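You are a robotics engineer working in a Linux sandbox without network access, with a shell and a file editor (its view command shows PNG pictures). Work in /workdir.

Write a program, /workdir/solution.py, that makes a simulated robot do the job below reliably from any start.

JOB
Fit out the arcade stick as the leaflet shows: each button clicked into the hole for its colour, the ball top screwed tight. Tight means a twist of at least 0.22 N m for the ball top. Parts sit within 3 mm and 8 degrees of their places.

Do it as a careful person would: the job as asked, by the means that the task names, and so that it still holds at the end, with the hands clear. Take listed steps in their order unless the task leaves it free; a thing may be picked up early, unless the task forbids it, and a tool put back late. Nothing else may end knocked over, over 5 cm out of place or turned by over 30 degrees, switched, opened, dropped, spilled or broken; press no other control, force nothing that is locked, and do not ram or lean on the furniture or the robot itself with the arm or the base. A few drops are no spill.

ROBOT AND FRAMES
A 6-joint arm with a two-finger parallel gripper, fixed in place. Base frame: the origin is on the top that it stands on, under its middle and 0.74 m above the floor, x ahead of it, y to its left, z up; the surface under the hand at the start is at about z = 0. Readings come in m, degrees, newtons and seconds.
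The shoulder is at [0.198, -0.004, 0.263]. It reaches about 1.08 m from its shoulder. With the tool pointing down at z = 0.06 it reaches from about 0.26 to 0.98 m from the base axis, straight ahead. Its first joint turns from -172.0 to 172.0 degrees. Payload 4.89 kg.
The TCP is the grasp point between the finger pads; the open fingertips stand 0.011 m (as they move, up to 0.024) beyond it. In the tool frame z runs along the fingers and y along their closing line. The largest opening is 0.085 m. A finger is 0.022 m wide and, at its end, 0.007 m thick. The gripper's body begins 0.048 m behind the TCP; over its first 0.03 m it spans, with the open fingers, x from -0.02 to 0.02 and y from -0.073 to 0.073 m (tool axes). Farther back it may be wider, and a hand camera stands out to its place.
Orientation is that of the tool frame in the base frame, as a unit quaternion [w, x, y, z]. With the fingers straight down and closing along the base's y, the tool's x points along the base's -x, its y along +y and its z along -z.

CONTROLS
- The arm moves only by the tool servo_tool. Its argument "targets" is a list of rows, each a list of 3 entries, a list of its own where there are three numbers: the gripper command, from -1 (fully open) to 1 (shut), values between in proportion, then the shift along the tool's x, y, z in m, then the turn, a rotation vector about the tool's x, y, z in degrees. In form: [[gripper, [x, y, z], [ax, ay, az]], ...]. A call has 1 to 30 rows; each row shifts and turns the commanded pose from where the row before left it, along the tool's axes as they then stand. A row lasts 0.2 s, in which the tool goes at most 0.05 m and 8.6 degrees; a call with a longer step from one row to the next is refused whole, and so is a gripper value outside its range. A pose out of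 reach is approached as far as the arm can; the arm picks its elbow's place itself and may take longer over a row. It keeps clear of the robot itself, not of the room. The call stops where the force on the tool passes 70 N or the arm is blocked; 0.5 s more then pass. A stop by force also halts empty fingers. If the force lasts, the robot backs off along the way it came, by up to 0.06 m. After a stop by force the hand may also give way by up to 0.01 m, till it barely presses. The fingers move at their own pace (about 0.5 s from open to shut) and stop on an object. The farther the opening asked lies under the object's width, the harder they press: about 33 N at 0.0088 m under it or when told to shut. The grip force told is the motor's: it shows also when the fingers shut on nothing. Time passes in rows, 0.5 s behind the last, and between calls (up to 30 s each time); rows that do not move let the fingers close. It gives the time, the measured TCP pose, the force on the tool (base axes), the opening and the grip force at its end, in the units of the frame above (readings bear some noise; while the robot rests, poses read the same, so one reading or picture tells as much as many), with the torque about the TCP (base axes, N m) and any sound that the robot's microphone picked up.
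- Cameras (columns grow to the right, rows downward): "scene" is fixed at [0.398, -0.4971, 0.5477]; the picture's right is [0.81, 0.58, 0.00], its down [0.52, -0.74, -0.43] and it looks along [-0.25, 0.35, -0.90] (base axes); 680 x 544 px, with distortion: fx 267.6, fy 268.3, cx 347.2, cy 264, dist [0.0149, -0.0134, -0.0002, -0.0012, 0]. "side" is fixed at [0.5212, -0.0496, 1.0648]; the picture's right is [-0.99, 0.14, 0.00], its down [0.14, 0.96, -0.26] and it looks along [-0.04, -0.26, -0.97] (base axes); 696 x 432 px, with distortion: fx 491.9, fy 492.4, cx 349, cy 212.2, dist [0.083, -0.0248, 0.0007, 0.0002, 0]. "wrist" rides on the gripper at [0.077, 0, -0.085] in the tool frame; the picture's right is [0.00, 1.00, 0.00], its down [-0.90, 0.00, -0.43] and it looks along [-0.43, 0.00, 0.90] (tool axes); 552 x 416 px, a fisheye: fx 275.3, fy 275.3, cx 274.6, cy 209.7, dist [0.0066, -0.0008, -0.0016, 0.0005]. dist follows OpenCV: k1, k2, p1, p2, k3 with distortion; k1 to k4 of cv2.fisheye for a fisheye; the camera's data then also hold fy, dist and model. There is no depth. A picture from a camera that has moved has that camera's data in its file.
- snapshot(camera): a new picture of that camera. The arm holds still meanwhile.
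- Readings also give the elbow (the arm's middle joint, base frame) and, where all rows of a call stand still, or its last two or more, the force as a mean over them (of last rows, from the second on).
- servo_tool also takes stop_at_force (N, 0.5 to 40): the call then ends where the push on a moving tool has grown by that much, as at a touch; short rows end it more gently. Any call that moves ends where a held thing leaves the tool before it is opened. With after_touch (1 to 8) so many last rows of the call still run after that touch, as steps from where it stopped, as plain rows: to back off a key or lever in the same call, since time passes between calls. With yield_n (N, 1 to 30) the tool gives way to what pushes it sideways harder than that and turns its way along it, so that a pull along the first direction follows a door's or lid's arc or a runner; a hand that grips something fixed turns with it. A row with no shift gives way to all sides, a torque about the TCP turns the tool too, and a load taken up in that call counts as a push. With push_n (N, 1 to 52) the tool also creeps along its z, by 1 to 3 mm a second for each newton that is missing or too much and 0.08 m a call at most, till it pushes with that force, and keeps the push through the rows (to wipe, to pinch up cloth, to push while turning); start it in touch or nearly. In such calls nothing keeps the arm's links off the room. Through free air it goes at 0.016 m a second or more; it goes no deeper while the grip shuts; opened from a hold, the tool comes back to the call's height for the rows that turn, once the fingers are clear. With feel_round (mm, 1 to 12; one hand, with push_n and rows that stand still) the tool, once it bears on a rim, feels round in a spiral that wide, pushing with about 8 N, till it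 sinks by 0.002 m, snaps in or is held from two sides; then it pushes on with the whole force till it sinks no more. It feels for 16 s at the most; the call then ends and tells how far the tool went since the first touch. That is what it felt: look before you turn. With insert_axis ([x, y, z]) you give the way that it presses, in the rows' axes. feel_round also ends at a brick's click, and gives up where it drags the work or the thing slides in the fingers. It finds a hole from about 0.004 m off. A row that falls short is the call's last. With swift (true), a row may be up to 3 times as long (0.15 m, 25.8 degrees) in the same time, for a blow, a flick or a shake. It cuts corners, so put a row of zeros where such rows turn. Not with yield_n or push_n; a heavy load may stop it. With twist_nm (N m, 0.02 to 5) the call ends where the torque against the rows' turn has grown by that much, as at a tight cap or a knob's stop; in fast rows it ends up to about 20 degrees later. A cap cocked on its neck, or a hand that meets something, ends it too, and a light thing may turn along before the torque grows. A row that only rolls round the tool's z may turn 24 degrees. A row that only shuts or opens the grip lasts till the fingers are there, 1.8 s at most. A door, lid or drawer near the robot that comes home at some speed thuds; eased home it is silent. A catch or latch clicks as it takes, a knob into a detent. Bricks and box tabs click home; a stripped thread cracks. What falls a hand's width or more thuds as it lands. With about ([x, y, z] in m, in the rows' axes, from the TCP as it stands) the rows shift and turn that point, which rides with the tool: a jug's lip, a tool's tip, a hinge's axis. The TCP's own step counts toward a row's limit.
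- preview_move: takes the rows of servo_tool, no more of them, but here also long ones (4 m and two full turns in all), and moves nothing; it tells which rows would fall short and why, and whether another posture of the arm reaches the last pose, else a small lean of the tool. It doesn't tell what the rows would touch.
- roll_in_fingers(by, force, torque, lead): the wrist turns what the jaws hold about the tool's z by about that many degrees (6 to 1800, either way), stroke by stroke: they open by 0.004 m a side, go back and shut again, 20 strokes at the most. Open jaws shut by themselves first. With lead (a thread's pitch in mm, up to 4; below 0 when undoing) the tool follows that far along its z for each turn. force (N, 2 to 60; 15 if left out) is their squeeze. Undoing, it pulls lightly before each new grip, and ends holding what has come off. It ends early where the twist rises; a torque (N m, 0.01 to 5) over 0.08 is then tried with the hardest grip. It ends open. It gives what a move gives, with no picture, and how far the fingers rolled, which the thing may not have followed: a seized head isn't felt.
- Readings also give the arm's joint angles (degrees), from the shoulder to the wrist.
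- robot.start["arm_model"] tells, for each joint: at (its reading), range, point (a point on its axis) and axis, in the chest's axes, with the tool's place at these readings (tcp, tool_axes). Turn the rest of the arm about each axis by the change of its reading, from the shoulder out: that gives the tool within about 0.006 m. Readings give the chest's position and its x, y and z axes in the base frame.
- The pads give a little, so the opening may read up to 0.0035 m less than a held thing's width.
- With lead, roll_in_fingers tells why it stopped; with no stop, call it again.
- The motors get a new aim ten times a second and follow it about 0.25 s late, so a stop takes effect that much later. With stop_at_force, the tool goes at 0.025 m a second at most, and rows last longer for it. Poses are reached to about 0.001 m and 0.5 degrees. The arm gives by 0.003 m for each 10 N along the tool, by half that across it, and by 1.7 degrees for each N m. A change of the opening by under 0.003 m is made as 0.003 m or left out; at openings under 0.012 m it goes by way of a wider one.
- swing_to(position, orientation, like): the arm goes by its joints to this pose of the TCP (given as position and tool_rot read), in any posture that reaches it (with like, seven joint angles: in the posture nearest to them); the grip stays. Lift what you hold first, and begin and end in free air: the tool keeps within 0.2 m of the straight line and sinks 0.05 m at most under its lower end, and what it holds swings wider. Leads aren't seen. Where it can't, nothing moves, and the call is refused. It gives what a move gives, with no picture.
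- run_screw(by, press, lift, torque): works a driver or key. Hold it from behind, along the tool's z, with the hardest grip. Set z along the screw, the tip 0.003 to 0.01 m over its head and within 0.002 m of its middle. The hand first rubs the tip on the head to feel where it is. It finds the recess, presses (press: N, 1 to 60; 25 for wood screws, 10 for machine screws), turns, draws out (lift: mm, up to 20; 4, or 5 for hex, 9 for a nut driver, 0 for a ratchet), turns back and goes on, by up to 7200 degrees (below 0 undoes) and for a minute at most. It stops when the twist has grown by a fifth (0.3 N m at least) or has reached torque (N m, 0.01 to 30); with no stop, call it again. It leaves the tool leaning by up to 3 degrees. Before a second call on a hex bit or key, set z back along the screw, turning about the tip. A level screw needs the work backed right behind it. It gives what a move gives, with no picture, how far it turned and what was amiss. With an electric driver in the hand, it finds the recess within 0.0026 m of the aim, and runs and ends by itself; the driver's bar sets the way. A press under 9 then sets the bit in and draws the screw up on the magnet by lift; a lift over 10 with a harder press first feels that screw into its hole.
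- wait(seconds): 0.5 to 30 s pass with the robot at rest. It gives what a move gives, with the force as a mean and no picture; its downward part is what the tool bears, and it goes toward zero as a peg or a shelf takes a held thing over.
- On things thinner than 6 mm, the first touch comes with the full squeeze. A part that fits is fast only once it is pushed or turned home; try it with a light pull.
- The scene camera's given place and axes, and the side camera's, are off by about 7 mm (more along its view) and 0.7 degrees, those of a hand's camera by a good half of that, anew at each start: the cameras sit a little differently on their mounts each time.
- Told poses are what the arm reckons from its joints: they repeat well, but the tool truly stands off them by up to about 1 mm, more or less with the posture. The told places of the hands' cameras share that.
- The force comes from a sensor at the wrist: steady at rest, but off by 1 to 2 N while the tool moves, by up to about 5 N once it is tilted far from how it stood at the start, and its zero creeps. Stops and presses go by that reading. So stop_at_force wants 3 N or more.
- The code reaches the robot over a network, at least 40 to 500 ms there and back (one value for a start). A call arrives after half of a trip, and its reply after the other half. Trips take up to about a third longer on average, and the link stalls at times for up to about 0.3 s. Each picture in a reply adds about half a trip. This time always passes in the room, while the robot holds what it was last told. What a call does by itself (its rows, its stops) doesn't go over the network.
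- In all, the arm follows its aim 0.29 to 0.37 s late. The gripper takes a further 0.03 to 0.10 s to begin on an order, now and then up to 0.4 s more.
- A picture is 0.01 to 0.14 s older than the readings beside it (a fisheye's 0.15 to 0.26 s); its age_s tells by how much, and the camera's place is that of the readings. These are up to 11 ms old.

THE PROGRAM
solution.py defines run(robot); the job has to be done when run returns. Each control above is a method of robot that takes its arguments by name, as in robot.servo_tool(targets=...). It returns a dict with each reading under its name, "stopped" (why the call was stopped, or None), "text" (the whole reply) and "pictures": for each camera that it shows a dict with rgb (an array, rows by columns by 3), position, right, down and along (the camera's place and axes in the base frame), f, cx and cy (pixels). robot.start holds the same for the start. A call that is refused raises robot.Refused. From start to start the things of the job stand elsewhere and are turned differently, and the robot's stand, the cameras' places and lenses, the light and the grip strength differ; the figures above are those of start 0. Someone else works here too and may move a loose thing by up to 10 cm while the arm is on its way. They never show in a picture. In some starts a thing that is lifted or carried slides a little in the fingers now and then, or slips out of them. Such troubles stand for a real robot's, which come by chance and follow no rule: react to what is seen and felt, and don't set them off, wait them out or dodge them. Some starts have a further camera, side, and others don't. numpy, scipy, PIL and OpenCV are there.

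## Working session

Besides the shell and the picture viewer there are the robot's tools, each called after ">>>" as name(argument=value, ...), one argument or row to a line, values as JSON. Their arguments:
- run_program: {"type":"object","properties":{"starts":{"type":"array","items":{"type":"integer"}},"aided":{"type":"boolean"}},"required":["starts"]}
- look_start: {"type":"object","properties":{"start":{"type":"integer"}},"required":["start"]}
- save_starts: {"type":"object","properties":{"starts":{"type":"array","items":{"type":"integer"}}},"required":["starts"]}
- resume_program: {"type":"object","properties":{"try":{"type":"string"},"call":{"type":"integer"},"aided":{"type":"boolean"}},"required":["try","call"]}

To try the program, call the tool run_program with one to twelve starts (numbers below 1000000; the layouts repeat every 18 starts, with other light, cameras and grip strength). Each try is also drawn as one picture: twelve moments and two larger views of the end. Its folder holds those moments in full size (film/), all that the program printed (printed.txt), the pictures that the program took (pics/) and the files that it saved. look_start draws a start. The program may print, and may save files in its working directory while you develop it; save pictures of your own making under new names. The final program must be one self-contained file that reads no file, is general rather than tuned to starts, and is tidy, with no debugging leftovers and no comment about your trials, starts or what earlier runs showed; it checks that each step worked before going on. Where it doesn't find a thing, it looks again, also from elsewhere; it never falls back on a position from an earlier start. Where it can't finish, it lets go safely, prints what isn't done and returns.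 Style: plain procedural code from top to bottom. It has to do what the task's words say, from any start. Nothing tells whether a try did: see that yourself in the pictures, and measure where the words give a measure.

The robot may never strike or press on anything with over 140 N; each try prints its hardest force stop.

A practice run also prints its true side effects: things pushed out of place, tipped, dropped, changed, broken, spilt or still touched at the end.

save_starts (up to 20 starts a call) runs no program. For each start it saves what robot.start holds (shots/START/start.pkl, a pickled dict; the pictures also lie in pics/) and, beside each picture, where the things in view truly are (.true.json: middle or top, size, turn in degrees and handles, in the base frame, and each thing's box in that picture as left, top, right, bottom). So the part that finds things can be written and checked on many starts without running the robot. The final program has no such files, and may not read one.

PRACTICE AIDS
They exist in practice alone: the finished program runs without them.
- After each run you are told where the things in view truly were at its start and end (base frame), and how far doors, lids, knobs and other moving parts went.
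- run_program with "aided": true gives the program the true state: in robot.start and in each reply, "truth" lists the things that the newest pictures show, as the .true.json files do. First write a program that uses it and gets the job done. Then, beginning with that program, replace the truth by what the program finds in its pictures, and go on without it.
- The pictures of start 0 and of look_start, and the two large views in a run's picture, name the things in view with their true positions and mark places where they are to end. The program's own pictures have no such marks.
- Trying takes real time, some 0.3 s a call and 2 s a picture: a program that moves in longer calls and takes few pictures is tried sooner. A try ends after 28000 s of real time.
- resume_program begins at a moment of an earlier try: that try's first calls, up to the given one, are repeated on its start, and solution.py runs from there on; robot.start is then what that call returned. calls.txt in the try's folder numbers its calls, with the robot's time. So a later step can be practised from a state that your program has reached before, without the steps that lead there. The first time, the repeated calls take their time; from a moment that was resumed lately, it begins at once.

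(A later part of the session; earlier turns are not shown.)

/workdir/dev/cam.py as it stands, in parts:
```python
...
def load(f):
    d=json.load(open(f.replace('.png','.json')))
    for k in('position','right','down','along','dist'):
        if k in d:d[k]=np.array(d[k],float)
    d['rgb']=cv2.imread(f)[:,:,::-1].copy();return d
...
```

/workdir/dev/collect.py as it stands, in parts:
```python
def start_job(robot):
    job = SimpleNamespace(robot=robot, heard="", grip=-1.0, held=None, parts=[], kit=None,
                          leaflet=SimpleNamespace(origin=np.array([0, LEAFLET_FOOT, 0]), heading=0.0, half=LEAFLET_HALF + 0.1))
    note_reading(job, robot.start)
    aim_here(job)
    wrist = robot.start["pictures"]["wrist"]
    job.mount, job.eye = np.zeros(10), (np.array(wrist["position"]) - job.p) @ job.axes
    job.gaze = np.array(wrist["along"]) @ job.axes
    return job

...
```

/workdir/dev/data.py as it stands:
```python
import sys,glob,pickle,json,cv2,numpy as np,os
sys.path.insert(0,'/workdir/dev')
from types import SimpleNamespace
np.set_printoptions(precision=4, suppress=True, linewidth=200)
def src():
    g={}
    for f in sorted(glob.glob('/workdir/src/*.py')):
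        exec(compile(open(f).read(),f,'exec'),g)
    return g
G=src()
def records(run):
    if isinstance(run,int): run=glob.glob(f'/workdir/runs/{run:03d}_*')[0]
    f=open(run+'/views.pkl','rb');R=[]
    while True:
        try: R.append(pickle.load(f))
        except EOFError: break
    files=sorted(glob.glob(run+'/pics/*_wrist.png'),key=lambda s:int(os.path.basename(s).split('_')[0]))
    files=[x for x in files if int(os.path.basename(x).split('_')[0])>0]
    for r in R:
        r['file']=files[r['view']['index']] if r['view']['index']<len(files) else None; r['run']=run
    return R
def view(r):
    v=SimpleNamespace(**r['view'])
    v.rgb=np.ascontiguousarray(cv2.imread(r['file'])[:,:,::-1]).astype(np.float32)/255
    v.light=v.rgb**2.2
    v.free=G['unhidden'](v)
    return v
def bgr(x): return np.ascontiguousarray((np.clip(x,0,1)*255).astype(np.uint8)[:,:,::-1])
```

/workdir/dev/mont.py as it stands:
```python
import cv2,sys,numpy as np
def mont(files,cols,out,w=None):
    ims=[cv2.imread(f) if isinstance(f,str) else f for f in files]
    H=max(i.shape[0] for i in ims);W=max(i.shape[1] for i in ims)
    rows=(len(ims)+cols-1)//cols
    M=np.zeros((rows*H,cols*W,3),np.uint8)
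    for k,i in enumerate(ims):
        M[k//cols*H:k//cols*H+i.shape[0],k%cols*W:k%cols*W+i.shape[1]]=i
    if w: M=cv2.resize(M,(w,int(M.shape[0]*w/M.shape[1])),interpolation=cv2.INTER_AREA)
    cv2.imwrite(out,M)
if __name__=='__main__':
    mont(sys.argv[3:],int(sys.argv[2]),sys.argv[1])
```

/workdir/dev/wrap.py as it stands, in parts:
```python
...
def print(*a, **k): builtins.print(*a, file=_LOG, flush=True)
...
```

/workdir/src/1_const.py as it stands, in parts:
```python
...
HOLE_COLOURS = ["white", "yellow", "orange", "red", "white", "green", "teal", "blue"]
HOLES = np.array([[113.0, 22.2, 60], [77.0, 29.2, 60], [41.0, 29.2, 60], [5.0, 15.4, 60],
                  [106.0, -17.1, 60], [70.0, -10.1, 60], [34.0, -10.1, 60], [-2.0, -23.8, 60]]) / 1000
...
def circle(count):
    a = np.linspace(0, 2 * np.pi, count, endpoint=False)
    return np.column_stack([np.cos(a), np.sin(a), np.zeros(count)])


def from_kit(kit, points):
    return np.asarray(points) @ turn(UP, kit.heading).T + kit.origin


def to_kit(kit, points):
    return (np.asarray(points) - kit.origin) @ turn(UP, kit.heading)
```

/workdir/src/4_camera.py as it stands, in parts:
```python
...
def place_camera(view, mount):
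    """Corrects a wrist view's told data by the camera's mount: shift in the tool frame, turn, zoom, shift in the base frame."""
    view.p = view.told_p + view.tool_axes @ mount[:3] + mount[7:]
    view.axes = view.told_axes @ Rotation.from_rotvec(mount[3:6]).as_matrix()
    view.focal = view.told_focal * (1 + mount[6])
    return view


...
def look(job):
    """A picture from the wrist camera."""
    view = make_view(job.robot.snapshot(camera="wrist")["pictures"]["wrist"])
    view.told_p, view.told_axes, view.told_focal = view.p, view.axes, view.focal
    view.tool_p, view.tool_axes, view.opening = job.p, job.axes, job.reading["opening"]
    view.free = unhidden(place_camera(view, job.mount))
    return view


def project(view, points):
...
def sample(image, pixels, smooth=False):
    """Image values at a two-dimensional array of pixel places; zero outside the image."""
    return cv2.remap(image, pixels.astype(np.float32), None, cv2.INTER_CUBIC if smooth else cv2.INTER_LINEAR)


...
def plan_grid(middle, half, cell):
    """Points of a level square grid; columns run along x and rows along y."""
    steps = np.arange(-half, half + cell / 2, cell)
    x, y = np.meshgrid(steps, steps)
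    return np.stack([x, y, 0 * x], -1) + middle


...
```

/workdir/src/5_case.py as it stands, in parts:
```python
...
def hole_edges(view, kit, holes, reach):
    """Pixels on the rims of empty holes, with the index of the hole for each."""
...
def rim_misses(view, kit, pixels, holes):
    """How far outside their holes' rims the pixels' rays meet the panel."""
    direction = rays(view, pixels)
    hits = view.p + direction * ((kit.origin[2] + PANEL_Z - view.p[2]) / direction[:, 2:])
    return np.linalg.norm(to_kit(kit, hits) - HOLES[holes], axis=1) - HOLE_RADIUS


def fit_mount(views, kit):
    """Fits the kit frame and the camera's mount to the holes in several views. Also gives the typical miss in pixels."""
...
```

>>> run_program(
  starts=[19,20,21,24,25,29,30,31,33,34,22,26],
  aided=true,
)

```text
start 19: the program ran to its end; ended at 112 s after 69 calls; force stops 0; side effects: none; picture: runs/010_start19/film.png
truly, at the start (base frame, m): shaft sleeve middle [0.36, 0.823, 0.023], turned -50.0 degrees; dust washer middle [0.255, 0.91, 0.02], turned -90.0 degrees; red arcade button middle [0.162, 0.354, 0.023], turned 96.0 degrees; orange arcade button middle [0.392, 0.323, 0.023], turned 153.0 degrees; yellow arcade button middle [0.276, 0.401, 0.023], turned 78.0 degrees; white arcade button middle [0.337, 0.264, 0.015], turned 11.0 degrees; blue arcade button middle [0.355, 0.425, 0.023], turned -90.0 degrees; teal arcade button middle [0.199, 0.238, 0.015], turned -161.0 degrees; green arcade button middle [0.08, 0.347, 0.016], turned -90.0 degrees; white arcade button middle [0.22, 0.309, 0.023], turned 98.0 degrees; ball top middle [0.187, 0.836, 0.024], turned 165.0 degrees; leaflet middle [0.515, 0.63, 0.133], turned -90.0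 degrees; arcade stick case middle [0.255, 0.63, 0.054], turned -90.0 degrees; green project board middle [0.255, 0.63, 0.012], turned -90.0 degrees
truly, at the end (base frame, m): shaft sleeve middle [0.36, 0.823, 0.023], turned -50.0 degrees; dust washer middle [0.255, 0.91, 0.02], turned -90.0 degrees; red arcade button middle [0.162, 0.354, 0.023], turned 96.0 degrees; orange arcade button middle [0.392, 0.323, 0.023], turned 153.0 degrees; yellow arcade button middle [0.276, 0.401, 0.023], turned 78.0 degrees; white arcade button middle [0.337, 0.264, 0.015], turned 11.0 degrees; blue arcade button middle [0.355, 0.425, 0.023], turned -90.0 degrees; teal arcade button middle [0.199, 0.238, 0.015], turned -161.0 degrees; green arcade button middle [0.08, 0.347, 0.016], turned -90.0 degrees; white arcade button middle [0.22, 0.309, 0.023], turned 98.0 degrees; ball top middle [0.187, 0.836, 0.024], turned 165.0 degrees; arcade stick case middle [0.255, 0.63, 0.054], turned -90.0 degrees; green project board middle [0.255, 0.63, 0.012], turned -90.0 degrees

start 20: the program ran to its end; ended at 122 s after 69 calls; force stops 0; side effects: none; picture: runs/010_start20/film.png
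truly, at the start (base frame, m): shaft sleeve middle [0.822, -0.38, 0.023], turned 49.0 degrees; dust washer middle [0.91, -0.305, 0.02], turned -180.0 degrees; red arcade button middle [0.235, -0.32, 0.015], turned -127.0 degrees; orange arcade button middle [0.415, -0.2, 0.023], turned -172.0 degrees; yellow arcade button middle [0.337, -0.368, 0.023], turned -76.0 degrees; white arcade button middle [0.319, -0.221, 0.023], turned -177.0 degrees; blue arcade button middle [0.425, -0.405, 0.023], turned 180.0 degrees; teal arcade button middle [0.26, -0.251, 0.015], turned 83.0 degrees; green arcade button middle [0.405, -0.339, 0.023], turned 180.0 degrees; white arcade button middle [0.237, -0.382, 0.015], turned -104.0 degrees; ball top middle [0.94, -0.368, 0.024], turned -21.0 degrees; arcade stick case middle [0.63, -0.305, 0.054], turned 180.0 degrees; green project board middle [0.63, -0.305, 0.012], turned 180.0 degrees; leaflet middle [0.63, -0.565, 0.133], turned 180.0 degrees
truly, at the end (base frame, m): shaft sleeve middle [0.822, -0.38, 0.023], turned 49.0 degrees; dust washer middle [0.91, -0.305, 0.02], turned -180.0 degrees; red arcade button middle [0.235, -0.32, 0.015], turned -127.0 degrees; orange arcade button middle [0.415, -0.2, 0.023], turned -172.0 degrees; yellow arcade button middle [0.337, -0.368, 0.023], turned -76.0 degrees; white arcade button middle [0.319, -0.221, 0.023], turned -177.0 degrees; blue arcade button middle [0.425, -0.405, 0.023], turned 180.0 degrees; teal arcade button middle [0.26, -0.251, 0.015], turned 83.0 degrees; green arcade button middle [0.405, -0.339, 0.023], turned 180.0 degrees; white arcade button middle [0.237, -0.382, 0.015], turned -104.0 degrees; ball top middle [0.94, -0.368, 0.024], turned -21.0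 degrees; arcade stick case middle [0.63, -0.305, 0.054], turned 180.0 degrees; green project board middle [0.63, -0.305, 0.012], turned 180.0 degrees

start 21: the program ran to its end; ended at 113 s after 69 calls; force stops 0; side effects: none; picture: runs/010_start21/film.png
truly, at the start (base frame, m): shaft sleeve middle [0.711, -0.433, 0.023], turned 71.0 degrees; dust washer middle [0.86, -0.305, 0.02], turned 180.0 degrees; red arcade button middle [0.366, -0.281, 0.023], turned -66.0 degrees; orange arcade button middle [0.299, -0.269, 0.023], turned 109.0 degrees; yellow arcade button middle [0.195, -0.265, 0.015], turned 26.0 degrees; white arcade button middle [0.189, -0.331, 0.015], turned -101.0 degrees; blue arcade button middle [0.383, -0.357, 0.023], turned 119.0 degrees; teal arcade button middle [0.295, -0.391, 0.023], turned -33.0 degrees; green arcade button middle [0.289, -0.333, 0.023], turned -162.0 degrees; white arcade button middle [0.308, -0.483, 0.016], turned 175.0 degrees; ball top middle [0.821, -0.177, 0.024], turned -125.0 degrees; arcade stick case middle [0.58, -0.305, 0.054], turned 180.0 degrees; green project board middle [0.58, -0.305, 0.012], turned 180.0 degrees
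truly, at the end (base frame, m): shaft sleeve middle [0.711, -0.433, 0.023], turned 71.0 degrees; dust washer middle [0.86, -0.305, 0.02], turned 180.0 degrees; red arcade button middle [0.366, -0.281, 0.023], turned -66.0 degrees; orange arcade button middle [0.299, -0.269, 0.023], turned 109.0 degrees; yellow arcade button middle [0.195, -0.265, 0.015], turned 26.0 degrees; white arcade button middle [0.189, -0.331, 0.015], turned -101.0 degrees; blue arcade button middle [0.383, -0.357, 0.023], turned 119.0 degrees; teal arcade button middle [0.295, -0.391, 0.023], turned -33.0 degrees; green arcade button middle [0.289, -0.333, 0.023], turned -162.0 degrees; white arcade button middle [0.308, -0.483, 0.016], turned 175.0 degrees; ball top middle [0.821, -0.177, 0.024], turned -125.0 degrees; arcade stick case middle [0.58, -0.305, 0.054], turned 180.0 degrees; green project board middle [0.58, -0.305, 0.012], turned 180.0 degrees

start 24: the program ran to its end; ended at 129 s after 67 calls; force stops 0; side effects: none; picture: runs/010_start24/film.png
truly, at the start (base frame, m): shaft sleeve middle [0.843, -0.374, 0.023], turned -31.0 degrees; dust washer middle [0.91, -0.255, 0.02], turned 180.0 degrees; red arcade button middle [0.405, -0.157, 0.023], turned 180.0 degrees; orange arcade button middle [0.253, -0.315, 0.015], turned 6.0 degrees; yellow arcade button middle [0.417, -0.071, 0.016], turned 24.0 degrees; white arcade button middle [0.343, -0.077, 0.016], turned 11.0 degrees; blue arcade button middle [0.425, -0.355, 0.023], turned 180.0 degrees; teal arcade button middle [0.418, -0.23, 0.023], turned 56.0 degrees; green arcade button middle [0.405, -0.289, 0.023], turned 180.0 degrees; white arcade button middle [0.309, -0.238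, 0.023], turned -14.0 degrees; ball top middle [0.868, -0.059, 0.017], turned -21.0 degrees; arcade stick case middle [0.63, -0.255, 0.054], turned 180.0 degrees; green project board middle [0.63, -0.255, 0.012], turned 180.0 degrees
truly, at the end (base frame, m): shaft sleeve middle [0.843, -0.374, 0.023], turned -31.0 degrees; dust washer middle [0.91, -0.255, 0.02], turned 180.0 degrees; red arcade button middle [0.405, -0.157, 0.023], turned 180.0 degrees; orange arcade button middle [0.253, -0.315, 0.015], turned 6.0 degrees; yellow arcade button middle [0.417, -0.071, 0.016], turned 24.0 degrees; white arcade button middle [0.343, -0.077, 0.016], turned 11.0 degrees; blue arcade button middle [0.425, -0.355, 0.023], turned 180.0 degrees; teal arcade button middle [0.418, -0.23, 0.023], turned 56.0 degrees; green arcade button middle [0.405, -0.289, 0.023], turned 180.0 degrees; white arcade button middle [0.309, -0.238, 0.023], turned -14.0 degrees; ball top middle [0.868, -0.059, 0.017], turned -21.0 degrees; arcade stick case middle [0.63, -0.255, 0.054], turned 180.0 degrees; green project board middle [0.63, -0.255, 0.012], turned 180.0 degrees; leaflet middle [0.63, -0.515, 0.133], turned 180.0 degrees

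start 25: the program ran to its end; ended at 133 s after 67 calls; force stops 0; side effects: none; picture: runs/010_start25/film.png
truly, at the start (base frame, m): shaft sleeve middle [0.787, -0.389, 0.023], turned 32.0 degrees; dust washer middle [0.86, -0.255, 0.02], turned -180.0 degrees; red arcade button middle [0.39, -0.152, 0.023], turned 167.0 degrees; orange arcade button middle [0.381, -0.228, 0.023], turned -174.0 degrees; yellow arcade button middle [0.399, -0.094, 0.019], turned 172.0 degrees; white arcade button middle [0.278, -0.363, 0.023], turned 87.0 degrees; blue arcade button middle [0.383, -0.292, 0.023], turned -13.0 degrees; teal arcade button middle [0.293, -0.179, 0.023], turned 68.0 degrees; green arcade button middle [0.329, -0.285, 0.023], turned -82.0 degrees; white arcade button middle [0.187, -0.296, 0.015], turned -118.0 degrees; ball top middle [0.769, -0.171, 0.024], turned -65.0 degrees; leaflet middle [0.58, -0.515, 0.133], turned 180.0 degrees; arcade stick case middle [0.58, -0.255, 0.054], turned -180.0 degrees; green project board middle [0.58, -0.255, 0.012], turned -180.0 degrees
truly, at the end (base frame, m): shaft sleeve middle [0.787, -0.389, 0.023], turned 32.0 degrees; dust washer middle [0.86, -0.255, 0.02], turned 180.0 degrees; red arcade button middle [0.39, -0.152, 0.023], turned 167.0 degrees; orange arcade button middle [0.381, -0.228, 0.023], turned -174.0 degrees; yellow arcade button middle [0.399, -0.094, 0.019], turned 172.0 degrees; white arcade button middle [0.353, -0.326, 0.023], turned 92.0 degrees; blue arcade button middle [0.383, -0.292, 0.023], turned -13.0 degrees; teal arcade button middle [0.293, -0.179, 0.023], turned 68.0 degrees; green arcade button middle [0.329, -0.285, 0.023], turned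 -82.0 degrees; white arcade button middle [0.187, -0.296, 0.015], turned -118.0 degrees; ball top middle [0.769, -0.171, 0.024], turned -65.0 degrees; arcade stick case middle [0.58, -0.255, 0.054], turned 180.0 degrees; green project board middle [0.58, -0.255, 0.012], turned 180.0 degrees; leaflet middle [0.58, -0.515, 0.133], turned 180.0 degrees

start 29: the program ran to its end; ended at 122 s after 74 calls; force stops 0; side effects: none; picture: runs/010_start29/film.png
truly, at the start (base frame, m): shaft sleeve middle [0.551, 0.066, 0.023], turned -67.0 degrees; dust washer middle [0.385, 0.046, 0.02], turned -45.0 degrees; red arcade button middle [0.623, -0.447, 0.016], turned -41.0 degrees; orange arcade button middle [0.717, -0.472, 0.023], turned -40.0 degrees; yellow arcade button middle [0.728, -0.362, 0.023], turned 126.0 degrees; white arcade button middle [0.876, -0.195, 0.016], turned 165.0 degrees; blue arcade button middle [0.782, -0.216, 0.023], turned -40.0 degrees; teal arcade button middle [0.822, -0.447, 0.015], turned 132.0 degrees; green arcade button middle [0.922, -0.24, 0.016], turned -50.0 degrees; white arcade button middle [0.776, -0.301, 0.023], turned 140.0 degrees; ball top middle [0.457, 0.085, 0.024], turned 85.0 degrees; arcade stick case middle [0.583, -0.152, 0.054], turned -45.0 degrees
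truly, at the end (base frame, m): shaft sleeve middle [0.551, 0.066, 0.023], turned -67.0 degrees; dust washer middle [0.385, 0.046, 0.02], turned -45.0 degrees; red arcade button middle [0.623, -0.447, 0.016], turned -41.0 degrees; orange arcade button middle [0.717, -0.472, 0.023], turned -40.0 degrees; yellow arcade button middle [0.728, -0.362, 0.023], turned 126.0 degrees; white arcade button middle [0.876, -0.195, 0.016], turned 165.0 degrees; blue arcade button middle [0.782, -0.216, 0.023], turned -40.0 degrees; teal arcade button middle [0.822, -0.447, 0.015], turned 132.0 degrees; green arcade button middle [0.922, -0.24, 0.016], turned -50.0 degrees; white arcade button middle [0.776, -0.301, 0.023], turned 140.0 degrees; ball top middle [0.457, 0.085, 0.024], turned 85.0 degrees; arcade stick case middle [0.583, -0.152, 0.054], turned -45.0 degrees; green project board middle [0.583, -0.152, 0.012], turned -45.0 degrees

start 30: the program ran to its end; ended at 116 s after 69 calls; force stops 0; side effects: none; picture: runs/010_start30/film.png
truly, at the start (base frame, m): shaft sleeve middle [0.803, -0.229, 0.023], turned 162.0 degrees; dust washer middle [0.86, -0.205, 0.02], turned -180.0 degrees; red arcade button middle [0.349, -0.038, 0.016], turned 176.0 degrees; orange arcade button middle [0.322, -0.325, 0.023], turned 171.0 degrees; yellow arcade button middle [0.375, -0.173, 0.023], turned 180.0 degrees; white arcade button middle [0.19, -0.255, 0.015], turned -74.0 degrees; blue arcade button middle [0.375, -0.305, 0.023], turned 180.0 degrees; teal arcade button middle [0.187, -0.149, 0.015], turned -135.0 degrees; green arcade button middle [0.355, -0.239, 0.023], turned 180.0 degrees; white arcade button middle [0.266, -0.333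, 0.023], turned -63.0 degrees; ball top middle [0.794, -0.158, 0.024], turned -159.0 degrees
truly, at the end (base frame, m): shaft sleeve middle [0.803, -0.229, 0.023], turned 162.0 degrees; dust washer middle [0.86, -0.205, 0.02], turned -180.0 degrees; red arcade button middle [0.349, -0.038, 0.016], turned 176.0 degrees; orange arcade button middle [0.322, -0.325, 0.023], turned 171.0 degrees; yellow arcade button middle [0.375, -0.173, 0.023], turned 180.0 degrees; white arcade button middle [0.19, -0.255, 0.015], turned -74.0 degrees; blue arcade button middle [0.375, -0.305, 0.023], turned 180.0 degrees; teal arcade button middle [0.187, -0.149, 0.015], turned -135.0 degrees; green arcade button middle [0.355, -0.239, 0.023], turned 180.0 degrees; white arcade button middle [0.266, -0.333, 0.023], turned -63.0 degrees; ball top middle [0.794, -0.158, 0.024], turned -159.0 degrees; arcade stick case middle [0.58, -0.205, 0.054], turned 180.0 degrees; green project board middle [0.58, -0.205, 0.012], turned 180.0 degrees

start 31: the program ran to its end; ended at 111 s after 67 calls; force stops 0; side effects: none; picture: runs/010_start31/film.png
truly, at the start (base frame, m): shaft sleeve middle [0.65, -0.384, 0.023], turned 110.0 degrees; dust washer middle [0.91, -0.255, 0.02], turned -180.0 degrees; red arcade button middle [0.409, -0.138, 0.023], turned -62.0 degrees; orange arcade button middle [0.356, -0.304, 0.023], turned -92.0 degrees; yellow arcade button middle [0.425, -0.223, 0.023], turned -180.0 degrees; white arcade button middle [0.249, -0.41, 0.015], turned 78.0 degrees; blue arcade button middle [0.425, -0.355, 0.023], turned -180.0 degrees; teal arcade button middle [0.343, -0.08, 0.016], turned -172.0 degrees; green arcade button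 middle [0.372, -0.246, 0.023], turned -139.0 degrees; white arcade button middle [0.239, -0.193, 0.015], turned -73.0 degrees; ball top middle [0.878, -0.2, 0.024], turned -30.0 degrees; arcade stick case middle [0.63, -0.255, 0.054], turned 180.0 degrees; green project board middle [0.63, -0.255, 0.012], turned 180.0 degrees
truly, at the end (base frame, m): shaft sleeve middle [0.65, -0.384, 0.023], turned 110.0 degrees; dust washer middle [0.91, -0.255, 0.02], turned -180.0 degrees; red arcade button middle [0.409, -0.138, 0.023], turned -62.0 degrees; orange arcade button middle [0.356, -0.304, 0.023], turned -92.0 degrees; yellow arcade button middle [0.425, -0.223, 0.023], turned -180.0 degrees; white arcade button middle [0.249, -0.41, 0.015], turned 78.0 degrees; blue arcade button middle [0.425, -0.355, 0.023], turned -180.0 degrees; teal arcade button middle [0.343, -0.08, 0.016], turned -172.0 degrees; green arcade button middle [0.372, -0.246, 0.023], turned -139.0 degrees; white arcade button middle [0.239, -0.193, 0.015], turned -73.0 degrees; ball top middle [0.878, -0.2, 0.024], turned -30.0 degrees; arcade stick case middle [0.63, -0.255, 0.054], turned 180.0 degrees; green project board middle [0.63, -0.255, 0.012], turned 180.0 degrees

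start 33: the program ran to its end; ended at 128 s after 69 calls; force stops 0; side effects: none; picture: runs/010_start33/film.png
truly, at the start (base frame, m): shaft sleeve middle [0.434, -0.427, 0.023], turned -38.0 degrees; dust washer middle [0.305, -0.14, 0.02], turned -90.0 degrees; red arcade button middle [0.451, -0.81, 0.015], turned 95.0 degrees; orange arcade button middle [0.347, -0.704, 0.023], turned 23.0 degrees; yellow arcade button middle [0.231, -0.629, 0.023], turned -42.0 degrees; white arcade button middle [0.479, -0.687, 0.016], turned 85.0 degrees; blue arcade button middle [0.368, -0.612, 0.023], turned 83.0 degrees; teal arcade button middle [0.179, -0.718, 0.023], turned -55.0 degrees; green arcade button middle [0.269, -0.804, 0.015], turned 58.0 degrees; white arcade button middle [0.248, -0.716, 0.023], turned 45.0 degrees; ball top middle [0.366, -0.128, 0.024], turned -179.0 degrees
truly, at the end (base frame, m): shaft sleeve middle [0.434, -0.427, 0.023], turned -38.0 degrees; dust washer middle [0.305, -0.14, 0.02], turned -90.0 degrees; red arcade button middle [0.451, -0.81, 0.015], turned 95.0 degrees; orange arcade button middle [0.347, -0.704, 0.023], turned 23.0 degrees; yellow arcade button middle [0.231, -0.629, 0.023], turned -42.0 degrees; white arcade button middle [0.479, -0.687, 0.016], turned 85.0 degrees; blue arcade button middle [0.368, -0.612, 0.023], turned 83.0 degrees; teal arcade button middle [0.179, -0.718, 0.023], turned -55.0 degrees; green arcade button middle [0.269, -0.804, 0.015], turned 58.0 degrees; white arcade button middle [0.248, -0.716, 0.023], turned 45.0 degrees; ball top middle [0.366, -0.128, 0.024], turned -179.0 degrees; leaflet middle [0.565, -0.42, 0.133], turned -90.0 degrees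; arcade stick case middle [0.305, -0.42, 0.054], turned -90.0 degrees; green project board middle [0.305, -0.42, 0.012], turned -90.0 degrees

start 34: the program ran to its end; ended at 110 s after 70 calls; force stops 0; side effects: none; picture: runs/010_start34/film.png
truly, at the start (base frame, m): shaft sleeve middle [0.818, -0.388, 0.023], turned 115.0 degrees; dust washer middle [0.91, -0.255, 0.02], turned 180.0 degrees; red arcade button middle [0.334, -0.154, 0.023], turned -93.0 degrees; orange arcade button middle [0.317, -0.225, 0.023], turned 165.0 degrees; yellow arcade button middle [0.406, -0.094, 0.019], turned 176.0 degrees; white arcade button middle [0.252, -0.248, 0.015], turned 18.0 degrees; blue arcade button middle [0.434, -0.365, 0.023], turned -163.0 degrees; teal arcade button middle [0.325, -0.416, 0.019], turned -4.0 degrees; green arcade button middle [0.407, -0.215, 0.023], turned -55.0 degrees; white arcade button middle [0.395, -0.154, 0.023], turned 96.0 degrees; ball top middle [0.893, -0.393, 0.024], turned -158.0 degrees
truly, at the end (base frame, m): shaft sleeve middle [0.818, -0.388, 0.023], turned 115.0 degrees; dust washer middle [0.91, -0.255, 0.02], turned 180.0 degrees; red arcade button middle [0.334, -0.154, 0.023], turned -93.0 degrees; orange arcade button middle [0.317, -0.225, 0.023], turned 165.0 degrees; yellow arcade button middle [0.406, -0.094, 0.019], turned 176.0 degrees; white arcade button middle [0.252, -0.248, 0.015], turned 18.0 degrees; blue arcade button middle [0.434, -0.365, 0.023], turned -163.0 degrees; teal arcade button middle [0.325, -0.416, 0.019], turned -4.0 degrees; green arcade button middle [0.407, -0.215, 0.023], turned -55.0 degrees; white arcade button middle [0.395, -0.154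, 0.023], turned 96.0 degrees; ball top middle [0.893, -0.393, 0.024], turned -158.0 degrees; arcade stick case middle [0.63, -0.255, 0.054], turned 180.0 degrees; green project board middle [0.63, -0.255, 0.012], turned 180.0 degrees

start 22: the program ran to its end; ended at 126 s after 71 calls; force stops 0; side effects: none; picture: runs/010_start22/film.png
truly, at the start (base frame, m): shaft sleeve middle [0.354, -0.122, 0.023], turned 160.0 degrees; dust washer middle [0.305, -0.04, 0.02], turned -90.0 degrees; red arcade button middle [0.455, -0.703, 0.015], turned 124.0 degrees; orange arcade button middle [0.25, -0.708, 0.015], turned 105.0 degrees; yellow arcade button middle [0.197, -0.523, 0.023], turned 129.0 degrees; white arcade button middle [0.27, -0.572, 0.023], turned 101.0 degrees; blue arcade button middle [0.426, -0.518, 0.023], turned 161.0 degrees; teal arcade button middle [0.207, -0.62, 0.023], turned -90.0 degrees; green arcade button middle [0.127, -0.599, 0.016], turned -96.0 degrees; white arcade button middle [0.325, -0.708, 0.015], turned -112.0 degrees; ball top middle [0.431, -0.014, 0.024], turned 70.0 degrees; leaflet middle [0.565, -0.32, 0.133], turned -90.0 degrees; arcade stick case middle [0.305, -0.32, 0.054], turned -90.0 degrees; green project board middle [0.305, -0.32, 0.012], turned -90.0 degrees
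truly, at the end (base frame, m): shaft sleeve middle [0.354, -0.122, 0.023], turned 159.0 degrees; dust washer middle [0.305, -0.04, 0.02], turned -90.0 degrees; red arcade button middle [0.455, -0.703, 0.015], turned 124.0 degrees; orange arcade button middle [0.25, -0.708, 0.015], turned 105.0 degrees; yellow arcade button middle [0.197, -0.523, 0.023], turned 129.0 degrees; white arcade button middle [0.264, -0.506, 0.023], turned 82.0 degrees; blue arcade button middle [0.426, -0.518, 0.023], turned 161.0 degrees; teal arcade button middle [0.207, -0.62, 0.023], turned -90.0 degrees; green arcade button middle [0.127, -0.599, 0.016], turned -96.0 degrees; white arcade button middle [0.325, -0.708, 0.015], turned -112.0 degrees; ball top middle [0.431, -0.014, 0.024], turned 69.0 degrees; arcade stick case middle [0.305, -0.32, 0.054], turned -90.0 degrees; green project board middle [0.305, -0.32, 0.012], turned -90.0 degrees; leaflet middle [0.565, -0.32, 0.133], turned -90.0 degrees

start 26: the program ran to its end; ended at 144 s after 68 calls; force stops 0; side effects: none; picture: runs/010_start26/film.png
truly, at the start (base frame, m): shaft sleeve middle [0.746, -0.332, 0.023], turned 112.0 degrees; dust washer middle [0.91, -0.205, 0.02], turned -180.0 degrees; red arcade button middle [0.355, -0.318, 0.023], turned -63.0 degrees; orange arcade button middle [0.236, -0.177, 0.015], turned -126.0 degrees; yellow arcade button middle [0.366, -0.18, 0.023], turned -2.0 degrees; white arcade button middle [0.36, -0.261, 0.023], turned 170.0 degrees; blue arcade button middle [0.425, -0.305, 0.023], turned 180.0 degrees; teal arcade button middle [0.438, -0.145, 0.023], turned -69.0 degrees; green arcade button middle [0.405, -0.035, 0.016], turned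 -14.0 degrees; white arcade button middle [0.309, -0.026, 0.016], turned 6.0 degrees; ball top middle [0.821, -0.102, 0.024], turned -170.0 degrees
truly, at the end (base frame, m): shaft sleeve middle [0.746, -0.332, 0.023], turned 112.0 degrees; dust washer middle [0.91, -0.205, 0.02], turned -180.0 degrees; red arcade button middle [0.355, -0.318, 0.023], turned -63.0 degrees; orange arcade button middle [0.236, -0.177, 0.015], turned -126.0 degrees; yellow arcade button middle [0.366, -0.18, 0.023], turned -2.0 degrees; white arcade button middle [0.36, -0.261, 0.023], turned 170.0 degrees; blue arcade button middle [0.425, -0.305, 0.023], turned 180.0 degrees; teal arcade button middle [0.438, -0.145, 0.023], turned -69.0 degrees; green arcade button middle [0.405, -0.035, 0.016], turned -14.0 degrees; white arcade button middle [0.309, -0.026, 0.016], turned 6.0 degrees; ball top middle [0.821, -0.102, 0.024], turned -170.0 degrees; arcade stick case middle [0.63, -0.205, 0.054], turned 180.0 degrees; green project board middle [0.63, -0.205, 0.012], turned -180.0 degrees
```

```bash
cd /workdir && for d in runs/010_*; do echo $d; sed -n 2,4p $d/log.txt | sed 's/namespace//; s/np.float64//; s/array//' | tr '\n' ' ' | cut -c1-330; echo; grep -c "no view" $d/log.txt; tail -1 $d/log.txt; done
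```

```text
runs/010_start19
0.16562612 (origin=([0.016, 0.163, 0.   ]), heading=(0.0), half=0.21) (origin=([ 0.2549,  0.6304, -0.0002]), heading=(270.0087484523956)) [ 0.0008 -0.0024  0.0016  0.0034  0.0016  0.0001 -0.0084 -0.0008 -0.0007  0.    ] 0.17012736 (origin=([0.02 , 0.163, 0.   ]), heading=(0.0), half=0.21) 

0
real time 133 cpu 3
runs/010_start20
0.19719687 (origin=([0.004, 0.166, 0.   ]), heading=(0.0), half=0.21) (origin=([ 0.63  , -0.3048, -0.0001]), heading=(180.08840705441656)) [-0.0012  0.0013  0.0039 -0.0064  0.0001 -0.0015 -0.0029  0.0011  0.0006 -0.0001] 0.20512661 (origin=([0.004, 0.163, 0.   ]), heading=(0.0), half=0.21) 

0
real time 133 cpu 3
runs/010_start21
0.26709366 (origin=([-0.092,  0.163,  0.   ]), heading=(0.0), half=0.21) (origin=([ 0.5798, -0.3049, -0.0005]), heading=(180.18946262845492)) [ 0.0014  0.0046  0.0024 -0.0026 -0.004  -0.0041 -0.0059 -0.0005  0.0012 -0.0004] 0.2591025 (origin=([-0.092,  0.166,  0.   ]), heading=(0.0), half=0.21) 

0
real time 130 cpu 3
runs/010_start22
0.27296254 (origin=([0.   , 0.166, 0.   ]), heading=(0.0), half=0.21) (origin=([ 0.3059, -0.3202, -0.0007]), heading=(270.09922719175245)) [-0.0002  0.0011  0.0046 -0.0033  0.0038 -0.0023 -0.0066 -0.0009 -0.0004  0.    ] 0.27604765 (origin=([0.   , 0.163, 0.   ]), heading=(0.0), half=0.21) 

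0
real time 143 cpu 3
runs/010_start24
0.2021429 (origin=([0.004, 0.163, 0.   ]), heading=(0.0), half=0.21) (origin=([ 0.6302, -0.2547, -0.0005]), heading=(180.15564434974056)) [ 0.0003 -0.0031 -0.0008 -0.0009  0.0024 -0.0066 -0.0015 -0.0005 -0.0007 -0.0007] 0.19438723 (origin=([0.004, 0.163, 0.   ]), heading=(0.0), half=0.21) 

0
real time 139 cpu 3
runs/010_start25
0.26546526 (origin=([0.   , 0.163, 0.   ]), heading=(0.0), half=0.21) (origin=([ 0.5795, -0.2557, -0.0002]), heading=(179.98494375775095)) [-0.0032 -0.0029  0.0003  0.0031  0.0033  0.0053 -0.0063  0.0006 -0.0006 -0.0002] 0.26691422 (origin=([0.   , 0.163, 0.   ]), heading=(0.0), half=0.21) 

0
real time 142 cpu 3
runs/010_start26
0.19230103 (origin=([0.   , 0.166, 0.   ]), heading=(0.0), half=0.21) (origin=([ 0.6308, -0.2058, -0.0007]), heading=(180.12562381386158)) [ 0.0036  0.0016  0.0031 -0.0022  0.005  -0.0019  0.0002 -0.0007  0.0004 -0.0001] 0.19533935 (origin=([0.   , 0.166, 0.   ]), heading=(0.0), half=0.21) 

0
real time 145 cpu 3
runs/010_start29
0.1777661 (origin=([-0.028,  0.163,  0.   ]), heading=(0.0), half=0.21) (origin=([ 0.5832, -0.152 , -0.0004]), heading=(315.1130109911474)) [-0.0069 -0.0032  0.0005  0.0027  0.0071 -0.0046 -0.0074  0.001  -0.0003 -0.0005] 0.16820092 (origin=([-0.032,  0.163,  0.   ]), heading=(0.0), half=0.21) 

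0
real time 139 cpu 3
runs/010_start30
0.26670715 (origin=([0.   , 0.163, 0.   ]), heading=(0.0), half=0.21) (origin=([ 0.5806, -0.2061,  0.    ]), heading=(180.09359211610393)) [ 0.0004  0.001   0.0026 -0.0023  0.01    0.0005 -0.0054  0.0005  0.0011  0.0001] 0.2885671 (origin=([0.   , 0.163, 0.   ]), heading=(0.0), half=0.21) 

0
real time 131 cpu 3
runs/010_start31
0.19899413 (origin=([0.004, 0.163, 0.   ]), heading=(1.5), half=0.21) (origin=([ 0.6299, -0.2556, -0.0011]), heading=(180.10552617835538)) [ 0.006   0.0005 -0.0003 -0.0079 -0.0004  0.0099  0.0001 -0.0006 -0.001  -0.0002] 0.19945 (origin=([0.004, 0.166, 0.   ]), heading=(0.0), half=0.21) 

0
real time 134 cpu 3
runs/010_start33
0.16589616 (origin=([0.004, 0.163, 0.   ]), heading=(0.0), half=0.21) (origin=([ 0.3057, -0.4193, -0.0008]), heading=(270.20707828027673)) [ 0.0008 -0.0041  0.0074 -0.0028  0.0047 -0.0004 -0.007  -0.0012  0.     -0.0001] 0.18414046 (origin=([0.  , 0.16, 0.  ]), heading=(0.0), half=0.21) 

0
real time 143 cpu 3
runs/010_start34
0.19726744 (origin=([0.   , 0.169, 0.   ]), heading=(0.0), half=0.21) (origin=([ 0.6304, -0.2553, -0.0002]), heading=(180.07236112342974)) [ 0.0015  0.0047  0.     -0.0071  0.0017  0.0056 -0.0055  0.0007 -0.001  -0.    ] 0.20407233 (origin=([0.004, 0.172, 0.   ]), heading=(0.0), half=0.21) 

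0
real time 129 cpu 3
```

```bash
cd /workdir/dev && cat > t_holes.py <<'E'
from data import *
globals().update(G)
S=[]
for run in sorted(glob.glob('../runs/010_*')):
    R=records(run);kit=R[-1]['kit'];m=R[-1]['mount']
    V=[place_camera(view(r),m) for r in R if r['tag'] in('over','calib')]
    E=[hole_edges(v,kit,np.arange(8),0.0015) for v in V]
    for v in V: del v.rgb,v.light,v.free
    S.append((kit,m,V,E))
H0=HOLES.copy()
def res(x,h,s,zoom):
    kit,m,V,E=s
    HOLES[:,:2]=H0[:,:2]+h.reshape(8,2)
    mm=m.copy();mm[:7]+=x[:7]
    if not zoom: mm[6]=0
    f=SimpleNamespace(origin=kit.origin+x[7:10],heading=kit.heading+np.degrees(x[10]))
    return np.concatenate([(rim_misses(place_camera(v,mm),f,*e)-x[11])*275/np.linalg.norm(v.p-from_kit(f,HOLES[6]))/0.3 for v,e in zip(V,E)]+[mm[:3]/0.004,mm[3:7]/0.007])
for zoom in(1,0):
    h=np.zeros(16)
    for it in range(4):
        X=[least_squares(res,np.zeros(12),args=(h,s,zoom),loss='soft_l1',x_scale=1e-3) for s in S]
        h=least_squares(lambda h:np.concatenate([res(x.x,h,s,zoom) for x,s in zip(X,S)]),h,loss='soft_l1',x_scale=1e-3).x
        print(zoom,round(sum(x.cost for x in X)),'zoom',np.round([s[1][6]+x.x[6] for x,s in zip(X,S)],4),'z',np.mean([s[0].origin[2]+x.x[9] for x,s in zip(X,S)]),'r',np.mean([x.x[11] for x in X]),'mz',np.mean([s[1][2]+x.x[2] for x,s in zip(X,S)]))
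    print((H0[:,:2]+h.reshape(8,2)).T*1e3)
E
python3 t_holes.py
```

```text
1 22671 zoom [-0.0077 -0.0024 -0.0049 -0.0058 -0.0008 -0.0057  0.0012 -0.0071 -0.0044  0.0013 -0.006  -0.0051] z -0.0004580171179074822 r 6.848182644597792e-05 mz 0.001958695517424932
1 17165 zoom [-0.0044 -0.0006 -0.0029 -0.0038  0.0011 -0.0036  0.0029 -0.0046 -0.0023  0.0028 -0.0048 -0.0031] z -0.00041460281738097635 r 0.00012091658298693086 mz 0.0007910123436559204
1 15177 zoom [-0.0025  0.0004 -0.0017 -0.0025  0.0022 -0.0023  0.0039 -0.0032 -0.0011  0.0039 -0.0039 -0.002 ] z -0.0003900107565926755 r 0.00015263138403420024 mz 8.725765891684902e-05
1 14449 zoom [-0.0014  0.001  -0.001  -0.0015  0.0029 -0.0015  0.0046 -0.0023 -0.0003  0.0045 -0.0033 -0.0013] z -0.0003763201016075049 r 0.00017158035456788293 mz -0.0003371175062231575
[[113.6759  77.2476  40.7928   4.3826 106.6177  70.2049  33.7925  -2.6503]
 [ 22.5102  29.554   29.6245  15.6224 -17.4334 -10.4187 -10.2925 -24.1483]]
0 23451 zoom [-0.0203 -0.0087 -0.0178 -0.0346 -0.0079 -0.0181 -0.0067 -0.0353 -0.0255  0.0031 -0.0276 -0.0334] z -0.0004761846195471575 r 7.534241018113016e-05 mz 0.0010501958863103674
0 17179 zoom [-0.0286  0.0072 -0.0117 -0.0346  0.0043 -0.0105 -0.0056  0.0524 -0.0155  0.0059  0.0136 -0.0034] z -0.0004175606215332738 r 0.0001291261987120709 mz 0.00025934695111950583
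0 15168 zoom [-0.0127  0.0072 -0.0099 -0.0107 -0.0132  0.0056  0.0117  0.0449 -0.0194  0.0035  0.0205 -0.0194] z -0.00038593309339166065 r 0.00015950393326186568 mz -0.0001792408260697782
0 14535 zoom [ 0.044   0.0071 -0.0099 -0.0268  0.0104  0.0216 -0.0277  0.0043  0.0065 -0.0279 -0.0504 -0.0014] z -0.00036911991975006214 r 0.00017627695570287717 mz -0.0004202605088452268
[[113.6964  77.2551  40.7872   4.3684 106.6331  70.2092  33.7861  -2.6683]
 [ 22.5157  29.5624  29.6331  15.6274 -17.4402 -10.424  -10.2975 -24.157 ]]
```

```bash
cd /workdir/dev && cat >> t_holes.py <<'E'
E
python3 - <<'E'
s=open('t_holes.py').read()
s=s[:s.index('for zoom in')]
s+='''
h=np.array([[113.6964,77.2551,40.7872,4.3684,106.6331,70.2092,33.7861,-2.6683],[22.5157,29.5624,29.6331,15.6274,-17.4402,-10.424,-10.2975,-24.157]]).T/1e3-H0[:,:2]
out=[]
for s in S:
    f=least_squares(lambda x:np.r_[res(x[:12],x[12:],s,0),(x[12:]-h.ravel())/0.003],np.r_[np.zeros(12),h.ravel()],loss='soft_l1',x_scale=1e-3)
    kit=s[0];x=f.x
    fr=SimpleNamespace(origin=kit.origin+x[7:10],heading=kit.heading+np.degrees(x[10]))
    P=from_kit(fr,np.c_[H0[:,:2]+x[12:].reshape(8,2),np.zeros(8)])
    ideal=SimpleNamespace(origin=fr.origin,heading=round(fr.heading/5)*5)
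    Q=to_kit(ideal,P)[:,:2]*1e3;c=Q.mean(0);out.append(Q-c)
    print(round(f.cost),fr.origin,c,'span',(Q[0,0]-Q[3,0]+Q[4,0]-Q[7,0])/6,'r',x[11]*1e3,'mz',(s[1][2]+x[2])*1e3)
print(np.mean(out,0).T,np.std(out,0).T)
'''
open('t_holes2.py','w').write(s)
E
python3 t_holes2.py
```

```text
1396 [ 0.2548  0.6304 -0.0002] [55.5044  4.4286] span 36.45693881828492 r 0.17461807457089018 mz -1.870019407786965
971 [ 0.63   -0.3048 -0.0001] [55.5033  4.4453] span 36.56843658543407 r 0.2569822823637196 mz 1.2680129567243719
1369 [ 0.5798 -0.3049 -0.0004] [55.4947  4.5483] span 36.44855122201112 r 0.1631587670067822 mz -0.4423975889042975
1062 [ 0.3059 -0.3203 -0.0005] [55.5025  4.4537] span 36.53265357102732 r 0.22002940553769512 mz 1.261922341146525
1175 [ 0.6301 -0.2547 -0.0004] [55.4982  4.5081] span 36.4637658362119 r 0.20529637595143635 mz -3.0396361854219522
1041 [ 0.5795 -0.2557 -0.0001] [55.5093  4.3664] span 36.4902751955532 r 0.2126241329175977 mz -2.9283209336168645
1178 [ 0.6308 -0.2058 -0.0005] [55.5013  4.4669] span 36.417947047724 r 0.18681829146993992 mz 1.6242673922423883
1055 [ 0.5834 -0.152  -0.0003] [55.4996  4.4921] span 36.52208722979706 r 0.20714701380811645 mz -3.1092456587918105
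1242 [ 0.5805 -0.206   0.0001] [55.5022  4.4558] span 36.476336148958325 r 0.1946192682058923 mz -0.2955275352508036
1471 [ 0.6299 -0.2556 -0.001 ] [55.5022  4.4563] span 36.45293187177921 r 0.14864398882754914 mz -2.0717533847655214
1209 [ 0.3057 -0.4193 -0.0006] [55.4956  4.5395] span 36.455535304120325 r 0.158987943303312 mz 4.083473855319353
979 [ 0.6304 -0.2552 -0.0001] [55.5027  4.4495] span 36.446041249114195 r 0.2229405524775933 mz -2.8220496928372882
[[ 58.2294  21.731  -14.7794 -51.2139  51.2198  14.743  -21.7272 -58.2027]
 [ 18.255   25.2515  25.2619  11.1793 -21.7598 -14.7956 -14.7291 -28.6631]] [[0.0755 0.042  0.0398 0.0621 0.0612 0.0202 0.0251 0.0722]
 [0.0613 0.0353 0.0376 0.039  0.0553 0.0339 0.0397 0.0639]]
```

```bash
cd /workdir && python3 - <<'E'
s=open('src/1_const.py').read()
old=s[s.index('HOLES = np.array'):s.index('SHAFT = ')]
new='''HOLES = np.array([[113.75, 22.75, 60], [77.25, 29.75, 60], [40.75, 29.75, 60], [4.25, 15.75, 60],
                  [106.75, -17.25, 60], [70.25, -10.25, 60], [33.75, -10.25, 60], [-2.75, -24.25, 60]]) / 1000
HOLE_RADIUS = 0.0152
'''
open('src/1_const.py','w').write(s.replace(old,new))
s=open('src/4_camera.py').read()
s=s.replace("turn, zoom, shift","small turn, shift").replace("mount[7:]","mount[6:]").replace("    view.focal = view.told_focal * (1 + mount[6])\n","")
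s=s.replace("view.told_p, view.told_axes, view.told_focal = view.p, view.axes, view.focal","view.told_p, view.told_axes = view.p, view.axes")
open('src/4_camera.py','w').write(s)
s=open('src/5_case.py').read()
s=s.replace("x[:7]","x[:6]").replace("x[7:10]","x[6:9]").replace("x[10]","x[9]").replace("x[11]","x[10]").replace("x[3:7]","x[3:6]").replace("np.zeros(12)","np.zeros(11)")
open('src/5_case.py','w').write(s)
s=open('dev/collect.py').read()
open('dev/collect.py','w').write(s.replace("np.zeros(10)","np.zeros(9)"))
E
cd dev && cat > recal.py <<'E'
from data import *
globals().update(G)
C={}
for run in sorted(glob.glob('/workdir/runs/010_*')):
    R=records(run);kit=R[-1]['kit']
    V=[view(r) for r in R if r['tag'] in('over','calib')]
    for v in V: v.focal=v.told_focal
    k,m,miss=fit_mount(V,kit);print(k,m,miss)
    C[run]=(k,m)
pickle.dump(C,open('cal010.pkl','wb'))
E
python3 recal.py
cat >> data.py <<'E'
def runs010():
    C=pickle.load(open('/workdir/dev/cal010.pkl','rb'))
    for run,(k,m) in C.items():
        R=records(run)
        for r in R:
            r['kit']=k;r['mount']=m;v=SimpleNamespace(**r['view']);v.focal=v.told_focal;G['place_camera'](v,m);r['view']=vars(v)
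        yield run,R
E
cat > t_avg.py <<'E'
from data import *
from mont import mont
globals().update(G)
Z=[0.060,0.085,0.087,0.089,0.097,0.099]
acc={z:[] for z in Z};big={0.008:[],0.021:[]}
for run,R in runs010():
    for r in R:
        if r['tag'] in('calib','over'):
            v=view(r)
            for z in Z:
                g=from_kit(r['kit'],plan_grid(np.array([-0.085,-0.002,z]),0.015,0.0001));px=project(v,g)
                if sample(v.free,px).min()>0.5 and r['tag']=='calib': acc[z].append(sample(v.rgb,px,True))
            if r['tag']=='over':
              for z in big:
                x,y=np.meshgrid(np.arange(-0.38,0.38,0.0005),np.arange(-0.17,0.17,0.0005));px=project(v,from_kit(r['kit'],np.stack([x,y,0*x+z],-1)))
                w=sample(v.free,px)*(np.linalg.norm(px-v.centre,axis=-1)<130)
                big[z].append((sample(v.rgb,px,True)*w[...,None],w))
    for z in big: big[z]=[(sum(a for a,b in big[z]),sum(b for a,b in big[z]))]
ims=[]
for z in Z:
    im=bgr(np.mean(acc[z],0)*1.5);cv2.drawMarker(im,(150,150),(0,0,255),cv2.MARKER_CROSS,10)
    for rr in(30,50): cv2.circle(im,(150,150),rr,(0,255,0),1)
    ims.append(im)
print(len(acc[0.06]))
mont(ims,6,'a.png')
mont([bgr(big[z][0][0]/(big[z][0][1][...,None]+1e-6)*1.5) for z in big],1,'m1.png')
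E
python3 t_avg.py
```

```text
namespace(origin=array([ 0.2548,  0.6304, -0.0002]), heading=np.float64(269.95832535772246)) [ 0.0027 -0.0026 -0.002   0.0026  0.0021 -0.0004 -0.0008 -0.0007  0.    ] 0.27941666154374617
namespace(origin=array([ 0.63  , -0.3047, -0.0001]), heading=np.float64(179.97438696414142)) [-0.      0.0016  0.0015 -0.0064 -0.0014 -0.0017  0.0011  0.0006 -0.0001] 0.2070425243818455
namespace(origin=array([ 0.5798, -0.3049, -0.0004]), heading=np.float64(180.06209501635527)) [ 0.0029  0.0047 -0.0005 -0.0029 -0.0042 -0.0041 -0.0005  0.0012 -0.0004] 0.2545404798931613
namespace(origin=array([ 0.3059, -0.3203, -0.0005]), heading=np.float64(269.9798305752564)) [ 0.0017  0.0011  0.0014 -0.0051  0.0036 -0.002  -0.0009 -0.0004  0.    ] 0.20519706677970215
namespace(origin=array([ 0.6301, -0.2547, -0.0004]), heading=np.float64(180.03404360634644)) [ 0.0013 -0.0027 -0.0032 -0.0001  0.0002 -0.0068 -0.0005 -0.0007 -0.0007] 0.22721804224626255
namespace(origin=array([ 0.5795, -0.2557, -0.0001]), heading=np.float64(179.89950595581695)) [-0.0016 -0.003  -0.003   0.0031  0.0034  0.0057  0.0006 -0.0006 -0.0002] 0.21773779313402655
namespace(origin=array([ 0.6307, -0.2058, -0.0005]), heading=np.float64(179.98372339567712)) [ 0.0042  0.0022  0.0013 -0.0013  0.002  -0.0016 -0.0007  0.0004 -0.0001] 0.24667197963708157
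namespace(origin=array([ 0.5834, -0.1521, -0.0003]), heading=np.float64(315.00487603395965)) [-0.0052 -0.0031 -0.0031  0.0023  0.0065 -0.0046  0.001  -0.0003 -0.0005] 0.20222389750166675
namespace(origin=array([ 0.5806, -0.206 ,  0.0001]), heading=np.float64(179.9958901562602)) [ 0.0018  0.0011 -0.0004 -0.0021  0.0097  0.0008  0.0005  0.0011  0.0001] 0.24508503142345264
namespace(origin=array([ 0.6299, -0.2556, -0.001 ]), heading=np.float64(179.96772365791793)) [ 0.0067  0.0011 -0.0022 -0.0072 -0.0032  0.0101 -0.0006 -0.001  -0.0002] 0.2953947967246595
namespace(origin=array([ 0.3057, -0.4193, -0.0006]), heading=np.float64(270.0761819247684)) [ 0.0029 -0.004   0.004  -0.0043  0.0042  0.0006 -0.0012  0.     -0.0001] 0.24863023147164806
namespace(origin=array([ 0.6304, -0.2552, -0.0001]), heading=np.float64(179.98608970381943)) [ 0.0029  0.0048 -0.0031 -0.0069  0.0012  0.0058  0.0007 -0.001  -0.    ] 0.22388078720017757
64
```

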